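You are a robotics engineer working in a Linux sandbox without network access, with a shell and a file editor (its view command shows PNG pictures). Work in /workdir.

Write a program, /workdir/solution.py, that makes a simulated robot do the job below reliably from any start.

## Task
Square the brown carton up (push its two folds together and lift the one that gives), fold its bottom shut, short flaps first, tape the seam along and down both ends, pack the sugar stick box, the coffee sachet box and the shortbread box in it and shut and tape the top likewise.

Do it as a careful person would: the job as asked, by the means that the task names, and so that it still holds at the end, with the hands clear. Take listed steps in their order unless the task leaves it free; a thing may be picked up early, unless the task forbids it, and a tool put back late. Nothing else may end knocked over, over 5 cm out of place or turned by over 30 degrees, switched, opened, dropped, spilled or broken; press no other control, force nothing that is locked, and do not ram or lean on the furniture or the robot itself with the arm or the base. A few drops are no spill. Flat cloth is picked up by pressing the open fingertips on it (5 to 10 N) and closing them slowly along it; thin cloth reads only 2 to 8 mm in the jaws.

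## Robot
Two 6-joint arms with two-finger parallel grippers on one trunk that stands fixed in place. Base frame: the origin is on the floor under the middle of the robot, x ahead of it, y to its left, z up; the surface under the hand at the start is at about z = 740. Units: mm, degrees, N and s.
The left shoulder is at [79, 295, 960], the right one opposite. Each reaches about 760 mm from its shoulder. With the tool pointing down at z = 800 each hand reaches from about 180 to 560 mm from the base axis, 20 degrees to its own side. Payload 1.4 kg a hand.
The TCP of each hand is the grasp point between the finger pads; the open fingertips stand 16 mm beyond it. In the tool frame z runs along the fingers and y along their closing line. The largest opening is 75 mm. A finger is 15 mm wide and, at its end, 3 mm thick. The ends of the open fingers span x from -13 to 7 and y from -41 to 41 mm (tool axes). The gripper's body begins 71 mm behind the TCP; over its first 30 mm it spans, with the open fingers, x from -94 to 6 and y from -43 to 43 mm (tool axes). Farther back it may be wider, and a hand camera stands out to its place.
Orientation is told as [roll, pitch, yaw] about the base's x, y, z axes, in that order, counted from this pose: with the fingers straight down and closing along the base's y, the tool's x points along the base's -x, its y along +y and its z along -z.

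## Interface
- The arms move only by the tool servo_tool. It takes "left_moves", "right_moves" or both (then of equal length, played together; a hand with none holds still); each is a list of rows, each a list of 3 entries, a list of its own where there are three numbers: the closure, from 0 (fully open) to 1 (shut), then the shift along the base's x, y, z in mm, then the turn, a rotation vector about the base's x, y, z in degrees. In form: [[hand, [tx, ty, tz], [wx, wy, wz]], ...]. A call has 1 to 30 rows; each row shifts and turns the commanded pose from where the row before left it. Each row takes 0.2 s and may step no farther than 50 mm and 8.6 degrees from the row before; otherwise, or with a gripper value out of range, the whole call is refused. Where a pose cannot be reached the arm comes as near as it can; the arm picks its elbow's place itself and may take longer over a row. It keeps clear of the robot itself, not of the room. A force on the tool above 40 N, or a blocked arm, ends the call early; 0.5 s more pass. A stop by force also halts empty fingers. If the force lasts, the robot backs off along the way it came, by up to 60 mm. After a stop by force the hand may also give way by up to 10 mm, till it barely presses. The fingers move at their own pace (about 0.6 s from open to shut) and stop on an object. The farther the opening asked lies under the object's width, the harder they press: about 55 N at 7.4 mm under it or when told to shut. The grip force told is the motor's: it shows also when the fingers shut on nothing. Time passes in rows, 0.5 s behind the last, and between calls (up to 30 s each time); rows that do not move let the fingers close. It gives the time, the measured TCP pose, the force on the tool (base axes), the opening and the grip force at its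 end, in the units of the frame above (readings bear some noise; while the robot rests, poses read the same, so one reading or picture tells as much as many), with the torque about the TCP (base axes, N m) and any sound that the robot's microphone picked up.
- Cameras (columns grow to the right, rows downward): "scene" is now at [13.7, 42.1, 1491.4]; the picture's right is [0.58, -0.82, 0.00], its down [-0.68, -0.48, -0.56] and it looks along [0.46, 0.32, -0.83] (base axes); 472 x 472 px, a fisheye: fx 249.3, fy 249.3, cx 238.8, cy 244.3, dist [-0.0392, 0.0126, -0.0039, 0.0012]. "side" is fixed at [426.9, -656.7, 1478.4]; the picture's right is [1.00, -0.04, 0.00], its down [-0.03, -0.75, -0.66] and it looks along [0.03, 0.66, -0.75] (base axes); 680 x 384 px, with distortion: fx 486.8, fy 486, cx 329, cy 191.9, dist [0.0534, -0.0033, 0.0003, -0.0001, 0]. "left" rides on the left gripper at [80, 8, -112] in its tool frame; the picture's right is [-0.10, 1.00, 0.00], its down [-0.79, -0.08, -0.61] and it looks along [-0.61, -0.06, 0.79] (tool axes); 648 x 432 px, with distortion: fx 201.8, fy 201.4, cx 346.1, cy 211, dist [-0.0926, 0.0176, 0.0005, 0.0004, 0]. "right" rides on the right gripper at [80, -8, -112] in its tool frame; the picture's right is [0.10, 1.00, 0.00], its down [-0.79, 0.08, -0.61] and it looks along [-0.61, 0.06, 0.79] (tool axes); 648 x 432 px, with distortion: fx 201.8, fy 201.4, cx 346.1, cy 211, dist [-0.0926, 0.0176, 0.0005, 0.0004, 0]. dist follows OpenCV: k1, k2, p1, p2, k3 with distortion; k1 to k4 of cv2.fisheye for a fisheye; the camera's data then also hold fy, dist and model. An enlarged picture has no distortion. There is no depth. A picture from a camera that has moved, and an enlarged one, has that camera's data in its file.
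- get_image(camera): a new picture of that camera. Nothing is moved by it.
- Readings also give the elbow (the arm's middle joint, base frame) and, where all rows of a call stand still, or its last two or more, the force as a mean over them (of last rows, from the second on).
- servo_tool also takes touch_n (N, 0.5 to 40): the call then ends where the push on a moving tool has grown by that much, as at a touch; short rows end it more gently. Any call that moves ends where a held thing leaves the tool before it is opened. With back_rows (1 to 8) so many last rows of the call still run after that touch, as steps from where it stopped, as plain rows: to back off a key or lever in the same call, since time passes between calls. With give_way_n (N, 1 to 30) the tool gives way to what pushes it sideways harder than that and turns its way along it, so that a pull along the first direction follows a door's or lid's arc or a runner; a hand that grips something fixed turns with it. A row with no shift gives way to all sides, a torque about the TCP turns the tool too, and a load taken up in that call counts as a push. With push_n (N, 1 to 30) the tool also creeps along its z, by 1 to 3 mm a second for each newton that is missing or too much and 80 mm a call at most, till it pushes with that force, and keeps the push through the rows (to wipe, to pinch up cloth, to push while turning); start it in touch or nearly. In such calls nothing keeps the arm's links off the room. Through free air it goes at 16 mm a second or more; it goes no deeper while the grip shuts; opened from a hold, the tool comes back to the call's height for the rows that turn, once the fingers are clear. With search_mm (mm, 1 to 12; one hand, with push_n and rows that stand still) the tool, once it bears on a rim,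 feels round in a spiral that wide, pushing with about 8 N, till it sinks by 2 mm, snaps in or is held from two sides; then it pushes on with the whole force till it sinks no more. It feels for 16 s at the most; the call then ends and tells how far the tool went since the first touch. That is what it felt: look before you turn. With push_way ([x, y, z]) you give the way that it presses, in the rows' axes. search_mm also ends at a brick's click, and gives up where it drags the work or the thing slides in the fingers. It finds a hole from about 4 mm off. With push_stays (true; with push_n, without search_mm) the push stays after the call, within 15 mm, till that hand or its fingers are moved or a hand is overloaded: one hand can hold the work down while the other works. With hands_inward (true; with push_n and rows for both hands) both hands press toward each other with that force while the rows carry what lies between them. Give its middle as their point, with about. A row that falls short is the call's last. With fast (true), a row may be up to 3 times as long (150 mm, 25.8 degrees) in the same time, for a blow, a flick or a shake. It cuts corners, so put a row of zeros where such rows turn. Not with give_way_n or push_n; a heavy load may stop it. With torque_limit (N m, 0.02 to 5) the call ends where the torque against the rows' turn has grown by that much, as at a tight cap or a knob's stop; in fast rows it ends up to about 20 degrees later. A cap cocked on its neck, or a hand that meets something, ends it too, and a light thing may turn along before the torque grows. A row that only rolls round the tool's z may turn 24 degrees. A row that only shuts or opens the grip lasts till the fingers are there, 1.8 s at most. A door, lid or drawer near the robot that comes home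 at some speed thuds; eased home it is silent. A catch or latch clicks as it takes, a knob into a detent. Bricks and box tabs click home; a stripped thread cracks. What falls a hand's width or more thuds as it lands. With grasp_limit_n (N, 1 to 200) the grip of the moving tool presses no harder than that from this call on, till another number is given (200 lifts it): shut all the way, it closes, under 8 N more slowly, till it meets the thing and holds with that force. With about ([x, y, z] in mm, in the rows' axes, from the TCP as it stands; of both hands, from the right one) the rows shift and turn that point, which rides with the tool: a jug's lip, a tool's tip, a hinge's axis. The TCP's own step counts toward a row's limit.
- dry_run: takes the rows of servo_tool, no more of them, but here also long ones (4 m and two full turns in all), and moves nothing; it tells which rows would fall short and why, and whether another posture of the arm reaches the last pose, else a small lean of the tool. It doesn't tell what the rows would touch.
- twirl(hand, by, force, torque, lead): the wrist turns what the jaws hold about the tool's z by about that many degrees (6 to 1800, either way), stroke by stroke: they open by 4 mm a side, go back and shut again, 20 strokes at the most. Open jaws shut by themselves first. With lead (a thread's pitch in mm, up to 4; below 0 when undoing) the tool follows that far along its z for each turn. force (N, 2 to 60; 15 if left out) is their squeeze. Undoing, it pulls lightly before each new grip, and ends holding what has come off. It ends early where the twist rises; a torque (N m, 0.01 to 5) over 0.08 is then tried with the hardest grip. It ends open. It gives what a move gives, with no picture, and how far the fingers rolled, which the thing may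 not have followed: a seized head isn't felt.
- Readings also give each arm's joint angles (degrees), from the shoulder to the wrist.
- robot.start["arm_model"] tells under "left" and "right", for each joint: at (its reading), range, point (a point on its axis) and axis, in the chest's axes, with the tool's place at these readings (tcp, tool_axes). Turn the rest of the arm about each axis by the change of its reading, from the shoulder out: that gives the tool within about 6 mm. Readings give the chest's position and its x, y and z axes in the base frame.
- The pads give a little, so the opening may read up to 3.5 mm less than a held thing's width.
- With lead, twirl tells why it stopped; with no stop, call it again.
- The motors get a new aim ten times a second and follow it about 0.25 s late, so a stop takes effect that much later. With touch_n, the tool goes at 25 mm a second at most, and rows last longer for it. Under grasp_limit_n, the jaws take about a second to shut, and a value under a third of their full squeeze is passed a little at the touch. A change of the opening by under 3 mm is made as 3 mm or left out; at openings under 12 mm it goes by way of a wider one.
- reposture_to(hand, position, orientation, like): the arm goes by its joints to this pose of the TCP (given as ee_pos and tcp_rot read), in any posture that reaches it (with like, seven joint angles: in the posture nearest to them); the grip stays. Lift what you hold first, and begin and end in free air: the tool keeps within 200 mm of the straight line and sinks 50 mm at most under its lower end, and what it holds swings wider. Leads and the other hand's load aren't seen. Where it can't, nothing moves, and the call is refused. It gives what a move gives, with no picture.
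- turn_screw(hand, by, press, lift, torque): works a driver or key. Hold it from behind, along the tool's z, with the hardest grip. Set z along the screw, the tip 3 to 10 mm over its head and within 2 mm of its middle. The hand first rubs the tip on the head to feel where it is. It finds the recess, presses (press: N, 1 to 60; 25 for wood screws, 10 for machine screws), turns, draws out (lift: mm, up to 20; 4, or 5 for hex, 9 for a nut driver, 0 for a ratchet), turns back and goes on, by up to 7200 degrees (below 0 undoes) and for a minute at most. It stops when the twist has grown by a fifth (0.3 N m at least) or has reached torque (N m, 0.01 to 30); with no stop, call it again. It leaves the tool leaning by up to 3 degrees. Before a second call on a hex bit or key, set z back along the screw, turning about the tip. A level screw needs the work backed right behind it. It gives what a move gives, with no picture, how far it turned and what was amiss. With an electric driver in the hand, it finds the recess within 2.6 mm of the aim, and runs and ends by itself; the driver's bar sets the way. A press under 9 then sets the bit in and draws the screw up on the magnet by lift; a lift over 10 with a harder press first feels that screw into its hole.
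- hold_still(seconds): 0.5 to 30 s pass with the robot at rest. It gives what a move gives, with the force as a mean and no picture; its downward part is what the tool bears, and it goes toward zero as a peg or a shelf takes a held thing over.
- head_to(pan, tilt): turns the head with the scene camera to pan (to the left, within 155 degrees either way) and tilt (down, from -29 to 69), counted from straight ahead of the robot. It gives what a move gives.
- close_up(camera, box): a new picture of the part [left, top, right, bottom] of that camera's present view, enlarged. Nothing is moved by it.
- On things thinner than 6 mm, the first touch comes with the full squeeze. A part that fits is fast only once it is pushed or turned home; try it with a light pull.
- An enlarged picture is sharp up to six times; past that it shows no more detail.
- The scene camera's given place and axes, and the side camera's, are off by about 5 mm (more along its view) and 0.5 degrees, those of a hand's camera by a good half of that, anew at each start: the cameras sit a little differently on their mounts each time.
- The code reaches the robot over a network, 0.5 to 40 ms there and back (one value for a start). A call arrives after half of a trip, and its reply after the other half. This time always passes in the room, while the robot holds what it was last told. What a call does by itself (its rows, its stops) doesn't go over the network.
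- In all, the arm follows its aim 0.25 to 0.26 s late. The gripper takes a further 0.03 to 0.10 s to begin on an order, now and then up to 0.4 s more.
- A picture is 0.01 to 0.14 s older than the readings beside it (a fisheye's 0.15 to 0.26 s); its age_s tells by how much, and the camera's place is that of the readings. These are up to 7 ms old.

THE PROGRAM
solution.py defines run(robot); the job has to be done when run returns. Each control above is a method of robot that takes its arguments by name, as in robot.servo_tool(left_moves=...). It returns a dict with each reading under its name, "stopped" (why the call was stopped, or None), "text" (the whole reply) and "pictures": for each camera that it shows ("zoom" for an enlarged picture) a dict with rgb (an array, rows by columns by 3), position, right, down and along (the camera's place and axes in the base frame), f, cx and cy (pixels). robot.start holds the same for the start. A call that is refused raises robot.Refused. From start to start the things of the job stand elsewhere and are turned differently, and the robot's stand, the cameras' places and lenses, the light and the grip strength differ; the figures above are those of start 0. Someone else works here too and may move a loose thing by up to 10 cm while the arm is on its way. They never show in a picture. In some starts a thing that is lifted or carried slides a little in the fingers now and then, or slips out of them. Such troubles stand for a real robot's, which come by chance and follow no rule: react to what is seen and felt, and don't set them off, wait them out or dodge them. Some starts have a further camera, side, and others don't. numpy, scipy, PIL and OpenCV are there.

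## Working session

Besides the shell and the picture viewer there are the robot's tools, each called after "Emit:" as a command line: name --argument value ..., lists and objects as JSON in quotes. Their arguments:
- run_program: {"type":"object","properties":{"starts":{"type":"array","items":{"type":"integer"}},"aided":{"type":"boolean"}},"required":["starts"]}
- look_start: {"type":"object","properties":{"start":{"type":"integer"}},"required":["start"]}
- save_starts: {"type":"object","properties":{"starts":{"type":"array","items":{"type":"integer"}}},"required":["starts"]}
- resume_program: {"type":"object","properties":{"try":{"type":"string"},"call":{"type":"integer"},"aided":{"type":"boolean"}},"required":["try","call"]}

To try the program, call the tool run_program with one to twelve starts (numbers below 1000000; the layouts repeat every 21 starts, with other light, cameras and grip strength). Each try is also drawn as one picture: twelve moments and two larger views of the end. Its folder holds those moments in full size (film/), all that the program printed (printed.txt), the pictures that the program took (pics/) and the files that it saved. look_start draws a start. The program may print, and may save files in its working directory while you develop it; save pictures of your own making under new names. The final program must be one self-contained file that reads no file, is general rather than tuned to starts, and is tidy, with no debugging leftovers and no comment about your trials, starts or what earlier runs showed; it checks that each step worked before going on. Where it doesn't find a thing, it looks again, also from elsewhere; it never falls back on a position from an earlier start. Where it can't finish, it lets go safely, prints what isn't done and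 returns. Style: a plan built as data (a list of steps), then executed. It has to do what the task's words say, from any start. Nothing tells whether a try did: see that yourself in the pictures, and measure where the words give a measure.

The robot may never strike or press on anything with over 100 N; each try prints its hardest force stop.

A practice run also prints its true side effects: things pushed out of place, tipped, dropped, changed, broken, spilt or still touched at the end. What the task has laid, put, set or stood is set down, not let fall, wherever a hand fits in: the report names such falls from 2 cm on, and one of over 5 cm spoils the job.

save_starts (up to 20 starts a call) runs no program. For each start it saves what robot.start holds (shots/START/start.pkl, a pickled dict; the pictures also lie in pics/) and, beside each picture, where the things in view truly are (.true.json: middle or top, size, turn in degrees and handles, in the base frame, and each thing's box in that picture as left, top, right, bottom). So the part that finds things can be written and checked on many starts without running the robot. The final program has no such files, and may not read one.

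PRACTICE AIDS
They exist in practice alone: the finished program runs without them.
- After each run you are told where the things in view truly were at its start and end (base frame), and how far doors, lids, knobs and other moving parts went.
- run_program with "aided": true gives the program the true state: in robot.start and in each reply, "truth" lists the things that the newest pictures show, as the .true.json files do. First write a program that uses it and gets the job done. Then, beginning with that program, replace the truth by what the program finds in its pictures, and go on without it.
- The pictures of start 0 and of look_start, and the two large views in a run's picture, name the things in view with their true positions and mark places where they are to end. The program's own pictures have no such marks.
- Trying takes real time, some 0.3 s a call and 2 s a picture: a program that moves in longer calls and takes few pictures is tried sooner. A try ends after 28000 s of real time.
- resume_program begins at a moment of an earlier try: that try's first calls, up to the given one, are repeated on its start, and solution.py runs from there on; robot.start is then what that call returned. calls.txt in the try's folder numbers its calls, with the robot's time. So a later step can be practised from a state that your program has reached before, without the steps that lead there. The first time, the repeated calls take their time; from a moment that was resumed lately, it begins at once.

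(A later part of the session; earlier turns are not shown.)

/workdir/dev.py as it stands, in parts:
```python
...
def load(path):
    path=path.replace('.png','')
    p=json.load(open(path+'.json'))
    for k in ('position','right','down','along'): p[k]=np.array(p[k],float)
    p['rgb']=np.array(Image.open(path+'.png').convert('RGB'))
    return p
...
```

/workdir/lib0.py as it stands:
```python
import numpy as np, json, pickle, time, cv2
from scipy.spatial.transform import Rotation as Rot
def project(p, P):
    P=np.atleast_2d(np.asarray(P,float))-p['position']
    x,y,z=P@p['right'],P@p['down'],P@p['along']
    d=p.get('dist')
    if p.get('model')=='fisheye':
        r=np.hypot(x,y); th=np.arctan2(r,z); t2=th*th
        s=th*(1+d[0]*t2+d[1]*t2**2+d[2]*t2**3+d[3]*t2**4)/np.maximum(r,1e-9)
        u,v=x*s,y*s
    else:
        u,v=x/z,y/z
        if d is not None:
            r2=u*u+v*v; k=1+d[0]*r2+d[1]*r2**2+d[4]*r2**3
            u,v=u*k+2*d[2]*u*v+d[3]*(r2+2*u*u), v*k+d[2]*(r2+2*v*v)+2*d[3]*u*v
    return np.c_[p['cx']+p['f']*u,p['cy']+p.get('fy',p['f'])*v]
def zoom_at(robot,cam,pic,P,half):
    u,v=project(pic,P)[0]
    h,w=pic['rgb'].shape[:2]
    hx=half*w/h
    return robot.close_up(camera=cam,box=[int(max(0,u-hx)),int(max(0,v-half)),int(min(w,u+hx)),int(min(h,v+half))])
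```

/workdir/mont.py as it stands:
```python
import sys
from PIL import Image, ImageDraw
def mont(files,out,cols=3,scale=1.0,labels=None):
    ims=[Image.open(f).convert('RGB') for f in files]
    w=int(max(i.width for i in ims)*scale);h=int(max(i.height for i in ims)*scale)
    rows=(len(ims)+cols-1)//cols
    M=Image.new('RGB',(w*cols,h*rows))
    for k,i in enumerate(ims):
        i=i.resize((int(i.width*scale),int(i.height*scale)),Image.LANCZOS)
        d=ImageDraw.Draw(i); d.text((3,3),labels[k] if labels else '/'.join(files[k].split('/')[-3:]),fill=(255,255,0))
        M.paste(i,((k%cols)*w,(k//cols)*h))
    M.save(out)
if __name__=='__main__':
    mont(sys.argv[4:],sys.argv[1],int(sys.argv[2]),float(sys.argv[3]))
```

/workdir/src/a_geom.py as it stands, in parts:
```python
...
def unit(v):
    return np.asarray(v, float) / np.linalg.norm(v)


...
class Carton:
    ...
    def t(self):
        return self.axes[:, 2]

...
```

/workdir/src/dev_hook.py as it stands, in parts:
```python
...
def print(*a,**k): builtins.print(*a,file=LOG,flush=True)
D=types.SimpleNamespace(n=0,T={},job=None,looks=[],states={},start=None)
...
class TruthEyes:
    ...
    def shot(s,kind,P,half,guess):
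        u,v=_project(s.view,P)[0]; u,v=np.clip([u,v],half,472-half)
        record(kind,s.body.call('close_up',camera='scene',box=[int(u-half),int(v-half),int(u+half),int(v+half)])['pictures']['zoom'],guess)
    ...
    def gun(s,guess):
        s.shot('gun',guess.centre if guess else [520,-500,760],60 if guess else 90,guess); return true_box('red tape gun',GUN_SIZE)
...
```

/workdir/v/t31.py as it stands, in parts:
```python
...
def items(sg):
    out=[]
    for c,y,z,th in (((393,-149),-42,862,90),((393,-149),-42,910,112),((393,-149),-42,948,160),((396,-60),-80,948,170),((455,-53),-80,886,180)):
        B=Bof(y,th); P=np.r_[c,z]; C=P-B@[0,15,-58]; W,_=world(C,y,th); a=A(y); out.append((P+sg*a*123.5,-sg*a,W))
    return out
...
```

```bash
cd /workdir; cat src/dev_hook.py; cat build.py; cat pr.sh; for s in 0 5 6 10; do echo == $s; tail -30 runs/103_start$s/log.txt | cut -c1-220; done
```

```text
# ======== development only
import sys,pickle,warnings,types,traceback
warnings.simplefilter('ignore'); np.set_printoptions(precision=1,suppress=True,linewidth=200)
sys.path.insert(0,'/workdir')
from lib0 import project as _project
EDGE=dict(enumerate([(250,735),(260,520),(200,600),(245,530),(295,440),(330,530),(240,600),(210,620),(340,470),(205,500),(265,550),(225,520),(300,520),(205,600),(340,540),(270,500),(270,500),(200,520),(230,600),(215,600),(270,460)]))
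import builtins
LOG=open('log.txt','w')
def print(*a,**k): builtins.print(*a,file=LOG,flush=True)
D=types.SimpleNamespace(n=0,T={},job=None,looks=[],states={},start=None)
def note(reply):
    for t in reply.get('truth',[]): D.T[t['name'].replace('brown carton ','')]=dict(t,n=D.n)
def true_carton(guess=None):
    T=D.T; g=lambda k:np.array(T[k]['centre'],float)
    if not all(k in T for k in ('right wall','left wall','back wall','brown carton')): return None
    a=unit(g('right wall')-g('left wall')); C=(g('right wall')+g('left wall'))/2
    d=g('back wall')-g('brown carton'); t=np.array(T['back wall']['axis'],float); corner=T['right wall']['now']
    if 'back top flap' in T and 'back bottom flap' in T: t=unit(np.array(T['back top flap']['pivot'])-T['back bottom flap']['pivot'])
    a=np.array(T['back top flap']['axis'],float) if 'back top flap' in T else a
    a=unit(a)*np.sign(a@toward(-65)); yaw=heading(a); floored=guess.floored if guess else False
    end='top' if floored else 'bottom'; t=unit(g('back '+end+' flap') if 0 else np.array(T['back '+end+' flap']['pivot'])-g('back wall'))
    tip=np.degrees(np.arctan2(-t@np.cross(Z,a),t[2])); n=np.cross(t,a)
    if (g('back wall')-g('brown carton'))@n<0: d=-d
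    if abs(corner-90)>1.5 and (d@a>0)!=(corner<90): corner=180-corner
    flaps={}
    for k in SIDES:
        f=T.get(f'{k} {end} flap')
        if f:
            v=g(k+' wall' if k!='front' else 'brown carton')-C
            if k in('left','right'): side='right' if v@a>0 else 'left'
            else: side='back' if v@n>0 else 'front'
            flaps[side]=f['now']
    c=Carton(C[0],C[1],yaw,tip,corner,floored,dict(dict.fromkeys(SIDES,0.),**flaps)); c.z=C[2]; c.roll=np.degrees(np.arcsin(a[2])); return c
def cstr(c):
    if c is None: return '?'
    return f"({c.x:.0f},{c.y:.0f}) yaw {c.yaw:.0f}"+(f" tip {c.tip:.0f}" if abs(c.tip)>1.5 else '')+(f" roll {c.roll:.0f}" if abs(getattr(c,'roll',0))>1.5 else '')+(f" dz {c.z-c.centre[2]:.0f}" if abs(getattr(c,'z',c.centre[2])-c.centre[2])>3 else '')+(f" al {c.corner:.0f}" if abs(c.corner-90)>2.5 else '')+' '+' '.join(f'{k[0]}{v:.0f}' for k,v in c.flaps.items() if abs(v)>1.5)
def true_box(name,size):
    t=D.T[name]; return on_table(*t['centre'][:2],t['yaw'],size)
def record(kind,pic,guess):
    b=D.job.body; D.looks.append(dict(kind=kind,n=D.n,pic={k:v for k,v in pic.items() if k!='rgb'},png=cv2.imencode('.png',pic['rgb'])[1],truth={k:v for k,v in D.T.items() if v['n']==D.n},guess=plain(guess),reading={k:v for k,v in b.reading.items() if k not in('pictures','truth','text')},load=[a.load for a in b.arms],step=D.step))
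def plain(x):
    if isinstance(x,dict): return {k:plain(v) for k,v in x.items()}
    if isinstance(x,list): return [plain(v) for v in x]
    if hasattr(x,'__dataclass_fields__'): return ('__',type(x).__name__,{k:plain(getattr(x,k)) for k in x.__dataclass_fields__})
    return x
def unplain(x):
    if isinstance(x,dict): return {k:unplain(v) for k,v in x.items()}
    if isinstance(x,list): return [unplain(v) for v in x]
    if isinstance(x,tuple) and len(x)==3 and isinstance(x[0],str) and x[0]=='__': return globals()[x[1]](**unplain(x[2]))
    return x
@dataclass
class TrueRoom:
    front: float
    left: float
    fixtures: list
class TruthEyes:
    def __init__(s,body): s.body=body; s.view=None
    def face_table(s):
        s.body.call('head_to',pan=-8,tilt=52); s.view=s.body.call('get_image',camera='scene')['pictures']['scene']; record('view',s.view,None)
    def see_fingertips(s):
        for a in s.body.arms: m=s.body.measured(a); s.shot('tip '+a.side,m.p+m.R@TIP,39,None)
    def shot(s,kind,P,half,guess):
        u,v=_project(s.view,P)[0]; u,v=np.clip([u,v],half,472-half)
        record(kind,s.body.call('close_up',camera='scene',box=[int(u-half),int(v-half),int(u+half),int(v+half)])['pictures']['zoom'],guess)
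    def room(s):
        s.shot('room',[500,-80,740],190,None); c=np.array(D.T['left wall']['centre'])
        import json,glob
        best=min((np.linalg.norm(np.array(t['centre'])-c),k) for k in range(21) for f in glob.glob(f'/workdir/shots/{k}/pics/*.true.json') for t in json.load(open(f))['things'] if t['name']=='brown carton left wall')
        return TrueRoom(*EDGE[best[1]],[])
    def carton(s,guess):
        s.shot('carton',guess.centre if guess else [450,-180,740],85 if guess else 120,guess); c=true_carton(guess)
        return Carton(c.x,c.y,c.yaw,90. if c.tip>45 else 0.,c.corner,c.floored,c.flaps)
    def goods(s,names,guess):
        s.shot('goods',[500,150,740],115,guess); return {k:true_box(k,GOODS[k]) for k in names}
    def gun(s,guess):
        s.shot('gun',guess.centre if guess else [520,-500,760],60 if guess else 90,guess); return true_box('red tape gun',GUN_SIZE)
    def roller(s,point,axes,carton):
        s.shot('roller',point+60*Z,55,[point,axes]); P,G=true_gun(axes)
        print('    roller true-read (u,n,z)',(P-point)@carton.axes,'turn',turn_between(axes,G)@carton.axes,'true',(P-carton.on_top())@carton.axes)
        return P,G
def true_gun(axes):
    t=D.T['red tape gun']; c=np.array(t['centre'],float); d=unit(c-np.array(t['handles'][0]))
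    from scipy.optimize import least_squares
    def res(w):
        G=turned(w)@axes; v=G[:,1] if abs(G[2,1])<abs(G[2,0]) else G[:,0]
        return np.r_[(G@unit([94,18,0])-d)*57,np.degrees(np.arccos(G[2,2]))-t['tilt'],w*[.05,.05,.5]]
    G=turned(least_squares(res,np.zeros(3)).x)@axes; return c+G@GUN_ROLLER,G
def roller_str(job):
    b=job.body; m=b.measured(b.right); spot,hold=job.gun_in_hand; c=true_carton(job.carton); out=f" rol{((m.p+m.R@spot-c.on_top())@c.axes).round()}"
    if 'look' in OPT:
        job.eyes.shot('tape',m.p+m.R@spot,70,None); P,G=true_gun(m.R@hold.T); out+=f" true{((P-c.on_top())@c.axes).round()} turn{(turn_between(m.R@hold.T,G)@c.axes).round()}"
    if OPT.get('look')=='2' and (m.p+m.R@spot-c.on_top())@c.a>30:
        if not hasattr(D,'side'): D.side=b.call('get_image',camera='side')['pictures']['side']
        u,v=_project(D.side,c.on_top(110))[0]; b.call('close_up',camera='side',box=[int(u-57),int(v-40),int(u+57),int(v+40)])
    return out
if OPT.get('eyes','truth')=='truth': Eyes=TruthEyes
_call=Body.call
def call(s,name,**k):
    D.n+=1; r=_call(s,name,**k); note(r); return r
Body.call=call
_play=Body.play
def play(s,*a):
    r=_play(s,*a)
    if r[0]: print('  stop',D.n,r[0][:110])
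    return r
Body.play=play
_move=Body.move
def move(s,paths,**k):
    f=sys._getframe(1); names=[]
    while f:
        if f.f_code.co_name not in('go','move','travel','run','<module>') and f.f_code.co_filename==move.__code__.co_filename: names.append(f'{f.f_code.co_name}:{f.f_lineno}')
        f=f.f_back
    s.sounds0=len(s.sounds)
    try: _move(s,paths,**k)
    except Trouble as e: print('  !!',D.n,names[:2],str(e)[:60]); raise
    if any(n.split(':')[0] in OPT.get('v','').split(',') for n in names) and 'park' not in str(names):
        print('  ',D.n,names[0].split(':')[0][:9],cstr(true_carton(D.job.carton)),*[f'e{a.side[0]}{(s.measured(a).p-a.pose.p).round()}' for a in paths],s.sounds[s.sounds0:].replace('heard:',''),roller_str(D.job) if 'tape_seam' in str(names) and s.right in paths else '')
Body.move=move
def post_mortem(job):
    b=job.body; P=job.carton.centre if job.carton else [450,-100,800]
    for cam,h in (('scene',90),('side',150)):
        try:
            u,v=_project(b.call('get_image',camera=cam)['pictures'][cam],P)[0]; b.call('close_up',camera=cam,box=[int(max(u-h,0)),int(max(v-h*.8,0)),int(u+h),int(min(v+h*.8,384))])
        except Exception as e: print('no',cam)
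def run(robot):
    try: run1(robot)
    finally:
        pickle.dump(D.looks,open('looks.pkl','wb')); LOG.close(); L=open('log.txt').read().split('\n')
        builtins.print(*[l[:150] for l in L if l[:1] in 'FT!' and l][-4:],'|',*[l[:60] for l in L if l[:1].isdigit()][-1:],'| stops',sum(l.startswith('  stop') for l in L))
def run1(robot):
    note(robot.start); job=D.job=Job(robot); first=0; D.n=0; D.step=''
    if 'resume' in OPT:
        tr,n=OPT['resume'].split(':'); S=pickle.load(open(f'/workdir/runs/{tr}/states.pkl','rb')); D.states={k:v for k,v in S.items() if k<=int(n)}; st=unplain(S[int(n)]); D.n=int(n); first=st['next']; D.T=dict(st['T'],**D.T)
        job.__dict__.update(st['job']); job.eyes.__dict__.update(st['eyes'])
        for a,x in zip(job.body.arms,st['arms']): a.__dict__.update(x)
    for i,(name,step,*arguments) in list(enumerate(PLAN))[first:int(OPT.get('upto',99))]:
        D.step=name
        try: step(job,*arguments)
        except Trouble as trouble:
            print(f'FAILED {name}: {trouble} |',D.n,cstr(true_carton(job.carton))); post_mortem(job); return
        except Exception: traceback.print_exc(file=LOG); return
        c=true_carton(job.carton); extra=''
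        if name.startswith('pack') and c: t=D.T[arguments[0]]; extra=f"{(np.array(t['centre'])-c.centre)@c.axes} yaw {wrapped(t['yaw']-c.yaw,180):.0f} tilt {t['tilt']}"
        print(f'{i} #{D.n} t={job.body.reading["time_s"]:.0f} {name}:',cstr(c),extra,job.body.sounds.replace('heard:','').replace(', ',' ') if 'tape_seam' not in OPT.get('v','') else ''); job.body.sounds=''
        D.states[D.n]=plain(dict(next=i+1,T=dict(D.T),job={k:v for k,v in job.__dict__.items() if k not in('body','left','right','go','move','eyes')},eyes={k:v for k,v in job.eyes.__dict__.items() if k!='body'},arms=[dict(a.__dict__) for a in job.body.arms]))
        pickle.dump(D.states,open('states.pkl','wb'))
import sys
parts=['a_geom','b_arms','c_things','d_eyes','e_job']
def source(extra=()):
    import os
    return ''.join(open(f'/workdir/src/{p}.py').read() for p in parts+list(extra) if os.path.exists(f'/workdir/src/{p}.py'))
if __name__=='__main__':
    # build.py final | build.py dev [k=v ...]
    if sys.argv[1]=='final': s=source(['f_run'])
    else: s=source(['f_run'])+'\n\nOPT='+repr(dict(a.split('=',1) for a in sys.argv[2:]))+'\n'+open('/workdir/src/dev_hook.py').read()
    open('/workdir/solution.py','w').write(s)
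    for a in sys.argv[2:]:
        if a.startswith('exp='): open('/workdir/solution.py','a').write('\n'+open(a[4:]).read())
#!/bin/bash
# pr.sh [prefix] : log of the newest run(s)
for d in $(ls -d runs/${1:-$(ls runs | tail -1)}*); do echo "== $d"; cut -c1-190 $d/log.txt | sed 's/  */ /g;s/\. / /g;s/\.\]/]/g;s/\[ /[/g'; done
== 0
   42 set_box_d (412,-130) yaw -93 tip 90 al 2  el[ 2. -2.  5.]  
   43 set_box_d (412,-130) yaw -93 tip 90 al 2  el[-3.  1. -5.]  
1 #45 t=77 set the goods ready: (412,-130) yaw -93 tip 90 al 2   
   48 approach (412,-130) yaw -93 tip 90 al 2  el[1. 0. 2.]  
   49 approach (412,-130) yaw -93 tip 90 al 2  er[-3.  1. -1.]  
   51 together (412,-130) yaw -93 tip 90 al 2  el[-2.  1.  4.] er[-6.  1.  1.]  
   52 together (416,-136) yaw -86 tip 90 al 2  el[2. 2. 4.] er[-8.  1.  1.]  
   53 together (416,-136) yaw -85 tip 90 al 2  el[ 1.  2. -3.] er[-2. -0. -3.]  
   56 together (416,-136) yaw -85 tip 90 al 2  el[-1. -0.  4.] er[-8. -2.  0.]  
   57 together (417,-136) yaw -85 tip 90 al 2  el[1. 0. 5.] er[-12.   0.   1.]  
   58 together (417,-136) yaw -84 tip 90 al 2  el[ 1.  2. -4.] er[-4. -0. -4.]  
2 #59 t=102 slide the carton into place: (417,-136) yaw -84 tip 90 al 2   
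   61 approach (417,-136) yaw -84 tip 90 al 2  el[ 1. -2. -0.]  
   62 approach (417,-136) yaw -84 tip 90 al 2  er[4. 1. 3.]  
   64 square_up (417,-136) yaw -84 tip 90 al 2  el[-2.  1.  0.] er[-1.  1. -0.]  
   65 square_up (414,-118) yaw -84 tip 90 al 2  er[ 1.  9. -1.]  
   66 square_up (416,-116) yaw -84 tip 90 al 2  el[-1. -4.  1.] er[ 1.  4. -6.]  
   67 square_up (416,-116) yaw -84 tip 90 al 5  el[-1. -5.  2.] er[ 1.  6. -6.]  
   68 square_up (416,-116) yaw -84 tip 90 al 7  el[-1. -5.  2.] er[ 2.  8. -3.]  
   69 square_up (417,-116) yaw -84 tip 90 al 9  el[-1. -6.  2.] er[ 4. 10. -1.]  
   70 square_up (416,-114) yaw -84 tip 90 al 13  el[-1. -6.  2.] er[ 3. 11. -1.]  
   71 raise_fol (414,-92) yaw -84 tip 90 al 45  el[-1. -3.  1.] er[ 4. -7.  1.]  
   72 raise_fol (406,-28) yaw -84 tip 90 al 95  el[-1. -2.  2.] er[-1. -1. -3.]  
   73 square_up (406,-28) yaw -84 tip 90 al 95  er[-3.  4.  4.]  
   74 square_up (406,-28) yaw -84 tip 90 al 94  el[-1. -1. -2.]  
   76 square_up (400,42) yaw -89 tip 90 al 135  er[ -9. -16.   7.]  
   78 square_up (400,8) yaw -89 tip 90 al 107  er[ -6.   6. -16.]  
   79 square_up (400,-11) yaw -89 tip 90 al 94  er[-1.  2. -7.]  
3 #81 t=178 square the carton up: (400,-12) yaw -89 tip 90 al 94   
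FAILED stand it bottom up: the left hand cannot reach [239.  84. 930.] | 83 (400,-12) yaw -89 tip 90 al 94 
== 5
Traceback (most recent call last):
  File "solution.py", line 1367, in run1
    try: step(job,*arguments)
         ~~~~^^^^^^^^^^^^^^^^
  File "solution.py", line 702, in survey
    self.see_carton()
    ~~~~~~~~~~~~~~~^^
  File "solution.py", line 615, in see_carton
    self.carton = self.eyes.carton(self.carton)
                  ~~~~~~~~~~~~~~~~^^^^^^^^^^^^^
  File "solution.py", line 1301, in carton
    return Carton(c.x,c.y,c.yaw,90. if c.tip>45 else 0.,c.corner,c.floored,c.flaps)
                  ^^^
AttributeError: 'NoneType' object has no attribute 'x'
== 6
   66 stand_up (441,-76) yaw -41 tip 4 roll 2 dz 7 b-2 el[-1.  0.  1.]  
   67 stand_up (439,-78) yaw -41 al 87  el[-1. -1.  8.]  
   68 leave_fla (441,-80) yaw -41 al 87  el[ 2. -3.  3.]  
4 #70 t=168 stand it bottom up: (441,-80) yaw -41 al 87   
5 #78 t=182 lay the tape gun ready: (441,-80) yaw -41 al 87   
   93 push_flap (446,-79) yaw -41 r21 el[ 1. -1.  3.]  
   94 push_flap (443,-75) yaw -39 l2 r21 el[ 5. -6.  6.] er[1. 7. 5.]  
   95 push_flap (442,-74) yaw -39 l13 r22 el[ 2. -7.  3.] er[-1. 10.  5.]  
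   96 push_flap (443,-74) yaw -39 l18 r22 el[-5.  1. -3.] er[-0. 10.  5.]  
   97 push_flap (443,-75) yaw -39 l36 r22 el[-8.  7. -7.] er[0. 9. 5.]  
   98 push_flap (443,-75) yaw -39 l59 r22 el[ -9.   9. -11.] er[0. 9. 4.]  
   99 push_flap (443,-75) yaw -39 l73 r22 el[-12.  14. -10.] er[1. 8. 5.]  
   100 push_flap (443,-76) yaw -39 l94 r22 el[-14.  17. -11.] er[2. 6. 5.]  
   101 push_flap (443,-76) yaw -39 l109 r22 el[-8.  9. -8.] er[2. 4. 5.]  
   102 push_flap (443,-76) yaw -39 l122 r22 el[-6.  5. -6.] er[3. 3. 5.]  
   103 push_flap (443,-76) yaw -39 l141 r22 el[-6.  6. -8.] er[3. 3. 6.]  
   104 push_flap (444,-76) yaw -39 l155 r22 el[-6.  6. -4.] er[4. 2. 5.]  
   105 push_flap (444,-76) yaw -39 l155 r22 er[3. 4. 5.]  
6 #107 t=249 fold the left bottom flap: (444,-76) yaw -39 l95 r22  
   115 push_flap (445,-76) yaw -41 l95 r10 er[-2.  1. -4.]  
   116 push_flap (445,-76) yaw -41 l95 r20 er[-13.  11.  -8.] el[ 2. -3.  4.]  
   117 push_flap (445,-76) yaw -41 l95 r22 er[ -6.   6. -10.] el[ 1. -3.  4.]  
   118 push_flap (444,-76) yaw -41 l95 r33 er[ -3.   2. -11.] el[ 1. -3.  4.]  
   119 push_flap (444,-76) yaw -41 l95 r54 er[ -4.   0. -15.] el[ 1. -3.  4.]  
   120 push_flap (444,-76) yaw -41 l95 r66 er[ -3.  -5. -13.] el[ 1. -2.  3.]  
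   121 push_flap (444,-76) yaw -41 l95 r78 er[-2. -9. -8.] el[ 2. -2.  2.]  
   122 push_flap (445,-76) yaw -41 l95 r102 er[ -2. -10.  -8.] el[ 2. -0.  2.]  
   123 push_flap (445,-76) yaw -41 l95 r102 el[ 3. -0.  2.]  
7 #126 t=291 fold the right bottom flap: (448,-94) yaw -42 tip -5 roll 3 dz 5 l95 r86 f48  
FAILED fold the long bottom flaps: the left hand has not got the flap (jaws at 0.0 mm) | 133 (477,-39) yaw -43 l95 r80 f26
== 10
Traceback (most recent call last):
  File "solution.py", line 1367, in run1
    try: step(job,*arguments)
         ~~~~^^^^^^^^^^^^^^^^
  File "solution.py", line 702, in survey
    self.see_carton()
    ~~~~~~~~~~~~~~~^^
  File "solution.py", line 615, in see_carton
    self.carton = self.eyes.carton(self.carton)
                  ~~~~~~~~~~~~~~~~^^^^^^^^^^^^^
  File "solution.py", line 1301, in carton
    return Carton(c.x,c.y,c.yaw,90. if c.tip>45 else 0.,c.corner,c.floored,c.flaps)
                  ^^^
AttributeError: 'NoneType' object has no attribute 'x'
```

```bash
cd /workdir; python3 - <<'E'
import pickle
for s in (5,10):
    L=pickle.load(open(f'runs/103_start{s}/looks.pkl','rb'))
    for l in L: print(s,l['kind'],l['n'],list(l['truth']))
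E
ls runs/103_start5 runs/103_start5/pics; tail -5 runs/103_start6/log.txt; cat lib0.py | head -60; cat dev.py
```

```text
5 view 4 ['brown carton', 'sugar stick box', 'inside', 'coffee sachet box', 'shortbread box', 'left bottom flap', 'front bottom flap', 'back bottom flap', 'back wall', 'back top flap']
5 tip left 7 ['brown carton', 'sugar stick box', 'inside', 'coffee sachet box', 'shortbread box', 'left bottom flap', 'front bottom flap', 'left wall', 'back bottom flap', 'back wall', 'left top flap', 'front top flap', 'back top flap', 'red tape gun']
5 tip right 8 ['brown carton', 'sugar stick box', 'inside', 'coffee sachet box', 'shortbread box', 'left bottom flap', 'front bottom flap', 'left wall', 'back bottom flap', 'back wall', 'left top flap', 'front top flap', 'back top flap', 'red tape gun']
5 tip left 11 ['brown carton', 'sugar stick box', 'inside', 'coffee sachet box', 'shortbread box', 'left bottom flap', 'front bottom flap', 'left wall', 'back bottom flap', 'back wall', 'left top flap', 'front top flap', 'back top flap']
5 tip right 12 ['brown carton', 'sugar stick box', 'inside', 'coffee sachet box', 'shortbread box', 'left bottom flap', 'front bottom flap', 'left wall', 'back bottom flap', 'back wall', 'left top flap', 'front top flap', 'back top flap']
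5 room 15 ['brown carton', 'sugar stick box', 'inside', 'coffee sachet box', 'shortbread box', 'left bottom flap', 'front bottom flap', 'back bottom flap', 'back wall', 'back top flap']
5 carton 16 ['brown carton', 'sugar stick box', 'inside', 'coffee sachet box', 'shortbread box', 'left bottom flap', 'front bottom flap', 'back bottom flap', 'back wall', 'back top flap']
10 view 4 ['brown carton', 'sugar stick box', 'inside', 'coffee sachet box', 'shortbread box', 'back bottom flap', 'back wall', 'back top flap', 'red tape gun']
10 tip left 7 ['brown carton', 'sugar stick box', 'inside', 'coffee sachet box', 'shortbread box', 'front bottom flap', 'back bottom flap', 'left bottom flap', 'back wall', 'left wall', 'front top flap', 'left top flap', 'back top flap', 'red tape gun', 'leaflet']
10 tip right 8 ['brown carton', 'sugar stick box', 'inside', 'coffee sachet box', 'shortbread box', 'front bottom flap', 'back bottom flap', 'left bottom flap', 'back wall', 'left wall', 'front top flap', 'left top flap', 'back top flap', 'red tape gun', 'leaflet']
10 tip left 11 ['brown carton', 'sugar stick box', 'inside', 'coffee sachet box', 'shortbread box', 'front bottom flap', 'back bottom flap', 'left bottom flap', 'back wall', 'left wall', 'front top flap', 'left top flap', 'back top flap', 'red tape gun', 'leaflet']
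10 tip right 12 ['brown carton', 'sugar stick box', 'inside', 'coffee sachet box', 'shortbread box', 'front bottom flap', 'back bottom flap', 'left bottom flap', 'back wall', 'left wall', 'front top flap', 'left top flap', 'back top flap', 'red tape gun', 'leaflet']
10 room 15 ['brown carton', 'sugar stick box', 'inside', 'coffee sachet box', 'shortbread box', 'back bottom flap', 'back wall', 'back top flap', 'red tape gun']
10 carton 16 ['brown carton', 'sugar stick box', 'inside', 'coffee sachet box', 'shortbread box', 'back bottom flap', 'back wall', 'back top flap', 'red tape gun']
runs/103_start5:
calls.txt
film
film.png
log.txt
looks.pkl
pics
printed.txt
solution.py

runs/103_start5/pics:
000_left.json
000_left.png
000_right.json
000_right.png
000_scene.json
000_scene.png
000_side.json
000_side.png
005_scene.json
005_scene.png
009_zoom.json
009_zoom.png
010_zoom.json
010_zoom.png
013_zoom.json
013_zoom.png
014_zoom.json
014_zoom.png
018_zoom.json
018_zoom.png
019_zoom.json
019_zoom.png
   121 push_flap (444,-76) yaw -41 l95 r78 er[-2. -9. -8.] el[ 2. -2.  2.]  
   122 push_flap (445,-76) yaw -41 l95 r102 er[ -2. -10.  -8.] el[ 2. -0.  2.]  
   123 push_flap (445,-76) yaw -41 l95 r102 el[ 3. -0.  2.]  
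7 #126 t=291 fold the right bottom flap: (448,-94) yaw -42 tip -5 roll 3 dz 5 l95 r86 f48  
FAILED fold the long bottom flaps: the left hand has not got the flap (jaws at 0.0 mm) | 133 (477,-39) yaw -43 l95 r80 f26
import numpy as np, json, pickle, time, cv2
from scipy.spatial.transform import Rotation as Rot
def project(p, P):
    P=np.atleast_2d(np.asarray(P,float))-p['position']
    x,y,z=P@p['right'],P@p['down'],P@p['along']
    d=p.get('dist')
    if p.get('model')=='fisheye':
        r=np.hypot(x,y); th=np.arctan2(r,z); t2=th*th
        s=th*(1+d[0]*t2+d[1]*t2**2+d[2]*t2**3+d[3]*t2**4)/np.maximum(r,1e-9)
        u,v=x*s,y*s
    else:
        u,v=x/z,y/z
        if d is not None:
            r2=u*u+v*v; k=1+d[0]*r2+d[1]*r2**2+d[4]*r2**3
            u,v=u*k+2*d[2]*u*v+d[3]*(r2+2*u*u), v*k+d[2]*(r2+2*v*v)+2*d[3]*u*v
    return np.c_[p['cx']+p['f']*u,p['cy']+p.get('fy',p['f'])*v]
def zoom_at(robot,cam,pic,P,half):
    u,v=project(pic,P)[0]
    h,w=pic['rgb'].shape[:2]
    hx=half*w/h
    return robot.close_up(camera=cam,box=[int(max(0,u-hx)),int(max(0,v-half)),int(min(w,u+hx)),int(min(h,v+half))])
import json, numpy as np, cv2
from PIL import Image
from lib0 import project
def load(path):
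    path=path.replace('.png','')
    p=json.load(open(path+'.json'))
    for k in ('position','right','down','along'): p[k]=np.array(p[k],float)
    p['rgb']=np.array(Image.open(path+'.png').convert('RGB'))
    return p
def ortho(p,o,u,v,ur,vr,res=0.5):
    us=np.arange(ur[0],ur[1],res); vs=np.arange(vr[1],vr[0],-res)
    U,V=np.meshgrid(us,vs)
    P=np.asarray(o,float)+U[...,None]*np.asarray(u,float)+V[...,None]*np.asarray(v,float)
    q=project(p,P.reshape(-1,3)).astype(np.float32).reshape(*U.shape,2)
    return cv2.remap(p['rgb'],q[...,0],q[...,1],cv2.INTER_CUBIC)
def grid(im,ur,vr,res,step=20):
    im=im.copy(); ov=im.copy()
    for a in range(int(np.ceil(ur[0]/step))*step,int(ur[1]),step):
        x=int((a-ur[0])/res); cv2.line(ov,(x,0),(x,im.shape[0]),(0,255,255),1); cv2.putText(im,str(a),(x+1,10),0,0.33,(0,0,255));cv2.putText(ov,str(a),(x+1,10),0,0.33,(0,0,255))
    for a in range(int(np.ceil(vr[0]/step))*step,int(vr[1]),step):
        y=int((vr[1]-a)/res); cv2.line(ov,(0,y),(im.shape[1],y),(0,255,255),1); cv2.putText(im,str(a),(1,y-1),0,0.33,(0,0,255));cv2.putText(ov,str(a),(1,y-1),0,0.33,(0,0,255))
    return cv2.addWeighted(im,0.7,ov,0.3,0)
```

```bash
cd /workdir; python3 - <<'E'
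import pickle
L=pickle.load(open(f'runs/103_start5/looks.pkl','rb'))
for k,v in L[1]['truth'].items(): print(k,{a:b for a,b in v.items() if a not in('name','box','n')})
L=pickle.load(open(f'runs/103_start6/looks.pkl','rb'))
print()
for k,v in L[-1]['truth'].items(): print(k,{a:b for a,b in v.items() if a not in('name','box','n')})
E
ls runs/103_start6/pics | tail -8; cat runs/103_start6/calls.txt | tail -12 | cut -c1-200
```

```text
brown carton {'centre': [473.0, -170.0, 742.0], 'size': [240.0, 101.0, 4.0], 'yaw': -81.0, 'tilt': 0, 'foot_top_z': [740.0, 743.0]}
sugar stick box {'centre': [483.0, 202.0, 758.0], 'size': [125.0, 52.0, 36.0], 'yaw': -169.0, 'tilt': 0, 'foot_top_z': [740.0, 776.0]}
inside {'top': [429.0, -177.0, 828.0], 'size': [228.0, 158.0], 'yaw': -81.0}
coffee sachet box {'centre': [754.0, 114.0, 760.0], 'size': [115.0, 54.0, 40.0], 'yaw': 80.0, 'tilt': 0, 'foot_top_z': [740.0, 780.0]}
shortbread box {'centre': [615.0, 42.0, 757.0], 'size': [135.0, 50.0, 34.0], 'yaw': 88.0, 'tilt': 0, 'foot_top_z': [740.0, 774.0]}
left bottom flap {'centre': [379.0, -149.0, 749.0], 'handles': [[349.0, -181.0, 750.0]], 'moves': 'turns', 'axis': [0.15, -0.99, 0.03], 'pivot': [422.0, -143.0, 749.0], 'now': 0.0, 'shut_open': [90.0, 0.0]}
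front bottom flap {'centre': [381.0, -184.0, 742.0], 'handles': [[340.0, -151.0, 742.0]], 'moves': 'turns', 'axis': [-0.15, 0.99, 0.0], 'pivot': [423.0, -178.0, 742.0], 'now': 0.0, 'shut_open': [90.0, 0.0]}
left wall {'centre': [468.0, -136.0, 749.0], 'moves': 'turns', 'axis': [-0.99, -0.15, 0.0], 'pivot': [481.0, -220.0, 750.0], 'now': 2.0, 'shut_open': [90.0, 0.0]}
back bottom flap {'centre': [406.0, -352.0, 752.0], 'handles': [[377.0, -396.0, 752.0]], 'moves': 'turns', 'axis': [0.15, -0.99, 0.0], 'pivot': [448.0, -346.0, 752.0], 'now': 0.0, 'shut_open': [90.0, 0.0]}
back wall {'centre': [499.0, -338.0, 752.0], 'moves': 'turns', 'axis': [-0.99, -0.15, 0.0], 'pivot': [516.0, -457.0, 750.0], 'now': 178.0, 'shut_open': [90.0, 0.0]}
left top flap {'centre': [557.0, -122.0, 749.0], 'handles': [[591.0, -117.0, 749.0]], 'moves': 'turns', 'axis': [-0.15, 0.99, -0.03], 'pivot': [514.0, -129.0, 749.0], 'now': 0.0, 'shut_open': [90.0, 0.0]}
front top flap {'centre': [566.0, -157.0, 742.0], 'handles': [[601.0, -151.0, 742.0]], 'moves': 'turns', 'axis': [0.15, -0.99, 0.0], 'pivot': [523.0, -163.0, 742.0], 'now': 0.0, 'shut_open': [90.0, 0.0]}
back top flap {'centre': [591.0, -325.0, 752.0], 'handles': [[626.0, -319.0, 752.0]], 'moves': 'turns', 'axis': [-0.15, 0.99, 0.0], 'pivot': [549.0, -331.0, 752.0], 'now': 0.0, 'shut_open': [90.0, 0.0]}
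red tape gun {'centre': [632.0, -603.0, 769.0], 'size': [307.0, 125.0, 58.0], 'yaw': 9.0, 'tilt': 0, 'foot_top_z': [740.0, 798.0], 'handles': [[543.0, -635.0, 769.0]]}

sugar stick box {'centre': [317.0, 215.0, 758.0], 'size': [125.0, 52.0, 36.0], 'yaw': -178.0, 'tilt': 0, 'foot_top_z': [740.0, 776.0]}
inside {'top': [438.0, -78.0, 921.0], 'size': [228.0, 158.0], 'yaw': -41.0}
coffee sachet box {'centre': [440.0, 288.0, 760.0], 'size': [115.0, 54.0, 40.0], 'yaw': -81.0, 'tilt': 0, 'foot_top_z': [740.0, 780.0]}
shortbread box {'centre': [564.0, 183.0, 757.0], 'size': [135.0, 50.0, 34.0], 'yaw': 5.0, 'tilt': 0, 'foot_top_z': [740.0, 774.0]}
back bottom flap {'centre': [501.0, -18.0, 970.0], 'handles': [[530.0, -43.0, 1005.0]], 'moves': 'turns', 'axis': [0.76, -0.65, 0.0], 'pivot': [501.0, -17.0, 927.0], 'now': 0.3, 'shut_open': [90.0, 0.0]}
right bottom flap {'centre': [533.0, -160.0, 966.0], 'handles': [[514.0, -180.0, 1001.0]], 'moves': 'turns', 'axis': [-0.69, -0.72, 0.0], 'pivot': [533.0, -160.0, 923.0], 'now': 0.0, 'shut_open': [90.0, 0.0]}
back wall {'centre': [501.0, -17.0, 876.0], 'moves': 'turns', 'axis': [0.0, 0.0, 1.0], 'pivot': [590.0, -97.0, 876.0], 'now': 92.9, 'shut_open': [90.0, 0.0]}
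front bottom flap {'centre': [381.0, -143.0, 970.0], 'handles': [[352.0, -118.0, 1005.0]], 'moves': 'turns', 'axis': [-0.76, 0.65, 0.0], 'pivot': [381.0, -143.0, 927.0], 'now': 0.1, 'shut_open': [90.0, 0.0]}
right wall {'centre': [533.0, -160.0, 876.0], 'moves': 'turns', 'axis': [0.0, 0.0, 1.0], 'pivot': [473.0, -220.0, 876.0], 'now': 87.1, 'shut_open': [90.0, 0.0]}
left bottom flap {'centre': [349.0, 0.0, 966.0], 'handles': [[368.0, 19.0, 1001.0]], 'moves': 'turns', 'axis': [0.69, 0.72, 0.0], 'pivot': [349.0, 0.0, 923.0], 'now': 0.0, 'shut_open': [90.0, 0.0]}
left wall {'centre': [349.0, 0.0, 876.0], 'moves': 'turns', 'axis': [0.0, 0.0, 1.0], 'pivot': [409.0, 60.0, 876.0], 'now': 87.1, 'shut_open': [90.0, 0.0]}
back top flap {'centre': [501.0, -17.0, 783.0], 'handles': [[501.0, -17.0, 748.0]], 'moves': 'turns', 'axis': [-0.76, 0.65, 0.0], 'pivot': [501.0, -17.0, 826.0], 'now': 0.0, 'shut_open': [90.0, 0.0]}
front top flap {'centre': [382.0, -142.0, 783.0], 'handles': [[382.0, -142.0, 748.0]], 'moves': 'turns', 'axis': [0.76, -0.65, 0.0], 'pivot': [381.0, -143.0, 826.0], 'now': 1.4, 'shut_open': [90.0, 0.0]}
left top flap {'centre': [350.0, -1.0, 787.0], 'handles': [[350.0, -2.0, 752.0]], 'moves': 'turns', 'axis': [-0.69, -0.72, 0.0], 'pivot': [349.0, 0.0, 830.0], 'now': 1.3, 'shut_open': [90.0, 0.0]}
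red tape gun {'centre': [454.0, -420.0, 769.0], 'size': [307.0, 125.0, 58.0], 'yaw': 57.0, 'tilt': 0, 'foot_top_z': [740.0, 798.0], 'handles': [[417.0, -507.0, 769.0]]}
brown carton {'centre': [381.0, -143.0, 876.0], 'size': [240.0, 101.0, 4.0], 'yaw': -41.0, 'tilt': 90, 'foot_top_z': [826.0, 927.0]}
162_scene.json
162_scene.png
163_zoom.json
163_zoom.png
164_side.json
164_side.png
165_zoom.json
165_zoom.png
126 291.4 s servo_tool
127 294.5 s servo_tool
128 295.8 s servo_tool
129 298.0 s servo_tool
130 301.3 s servo_tool
131 306.9 s servo_tool
132 308.6 s servo_tool
133 309.9 s servo_tool
134 310.0 s get_image
135 310.0 s close_up
136 310.1 s get_image
137 310.1 s close_up
```

```bash
cd /workdir; python3 - <<'E'
s=open('src/dev_hook.py').read()
s=s.replace("""    if not all(k in T for k in ('right wall','left wall','back wall','brown carton')): return None
    a=unit(g('right wall')-g('left wall')); C=(g('right wall')+g('left wall'))/2
    d=g('back wall')-g('brown carton'); t=np.array(T['back wall']['axis'],float); corner=T['right wall']['now']
""","""    if not all(k in T for k in ('back wall','brown carton','back top flap','back bottom flap')): return None
    C=(g('back wall')+g('brown carton'))/2
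    d=g('back wall')-g('brown carton'); t=np.array(T['back wall']['axis'],float); corner=180-T['back wall']['now']
""")
s=s.replace("""        if f:
            v=g(""","""        if f and (k=='front' or k+' wall' in T):
            v=g(""")
s=s.replace("c=np.array(D.T['left wall']['centre'])","c=np.array(D.T['back wall']['centre'])").replace("if t['name']=='brown carton left wall')","if t['name']=='brown carton back wall')")
s=s.replace("""    def gun(s,guess):
        s.shot('gun',guess.centre if guess else [520,-500,760],60 if guess else 90,guess); return""","""    def gun(s,guess):
        s.shot('gun',guess.centre if guess else [520,-500,760],60 if guess else 90,guess)
        if D.T.get('red tape gun',{}).get('n')!=D.n: print('    gun not in view')
        return""")
open('src/dev_hook.py','w').write(s)
E
python3 mont.py v/a.png 2 1 runs/103_start6/pics/163_zoom.png runs/103_start6/pics/165_zoom.png; ./pr.sh 103_start6 | tail -22
```

```text
 96 push_flap (443,-74) yaw -39 l18 r22 el[-5 1 -3] er[-0 10 5] 
 97 push_flap (443,-75) yaw -39 l36 r22 el[-8 7 -7] er[0 9 5] 
 98 push_flap (443,-75) yaw -39 l59 r22 el[-9 9 -11] er[0 9 4] 
 99 push_flap (443,-75) yaw -39 l73 r22 el[-12 14 -10] er[1 8 5] 
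 100 push_flap (443,-76) yaw -39 l94 r22 el[-14 17 -11] er[2 6 5] 
 101 push_flap (443,-76) yaw -39 l109 r22 el[-8 9 -8] er[2 4 5] 
 102 push_flap (443,-76) yaw -39 l122 r22 el[-6 5 -6] er[3 3 5] 
 103 push_flap (443,-76) yaw -39 l141 r22 el[-6 6 -8] er[3 3 6] 
 104 push_flap (444,-76) yaw -39 l155 r22 el[-6 6 -4] er[4 2 5] 
 105 push_flap (444,-76) yaw -39 l155 r22 er[3 4 5] 
6 #107 t=249 fold the left bottom flap: (444,-76) yaw -39 l95 r22 
 115 push_flap (445,-76) yaw -41 l95 r10 er[-2 1 -4] 
 116 push_flap (445,-76) yaw -41 l95 r20 er[-13 11 -8] el[2 -3 4] 
 117 push_flap (445,-76) yaw -41 l95 r22 er[-6 6 -10] el[1 -3 4] 
 118 push_flap (444,-76) yaw -41 l95 r33 er[-3 2 -11] el[1 -3 4] 
 119 push_flap (444,-76) yaw -41 l95 r54 er[-4 0 -15] el[1 -3 4] 
 120 push_flap (444,-76) yaw -41 l95 r66 er[-3 -5 -13] el[1 -2 3] 
 121 push_flap (444,-76) yaw -41 l95 r78 er[-2 -9 -8] el[2 -2 2] 
 122 push_flap (445,-76) yaw -41 l95 r102 er[-2 -10 -8] el[2 -0 2] 
 123 push_flap (445,-76) yaw -41 l95 r102 el[3 -0 2] 
7 #126 t=291 fold the right bottom flap: (448,-94) yaw -42 tip -5 roll 3 dz 5 l95 r86 f48 
FAILED fold the long bottom flaps: the left hand has not got the flap (jaws at 0.0 mm) | 133 (477,-39) yaw -43 l95 r80 f26
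```

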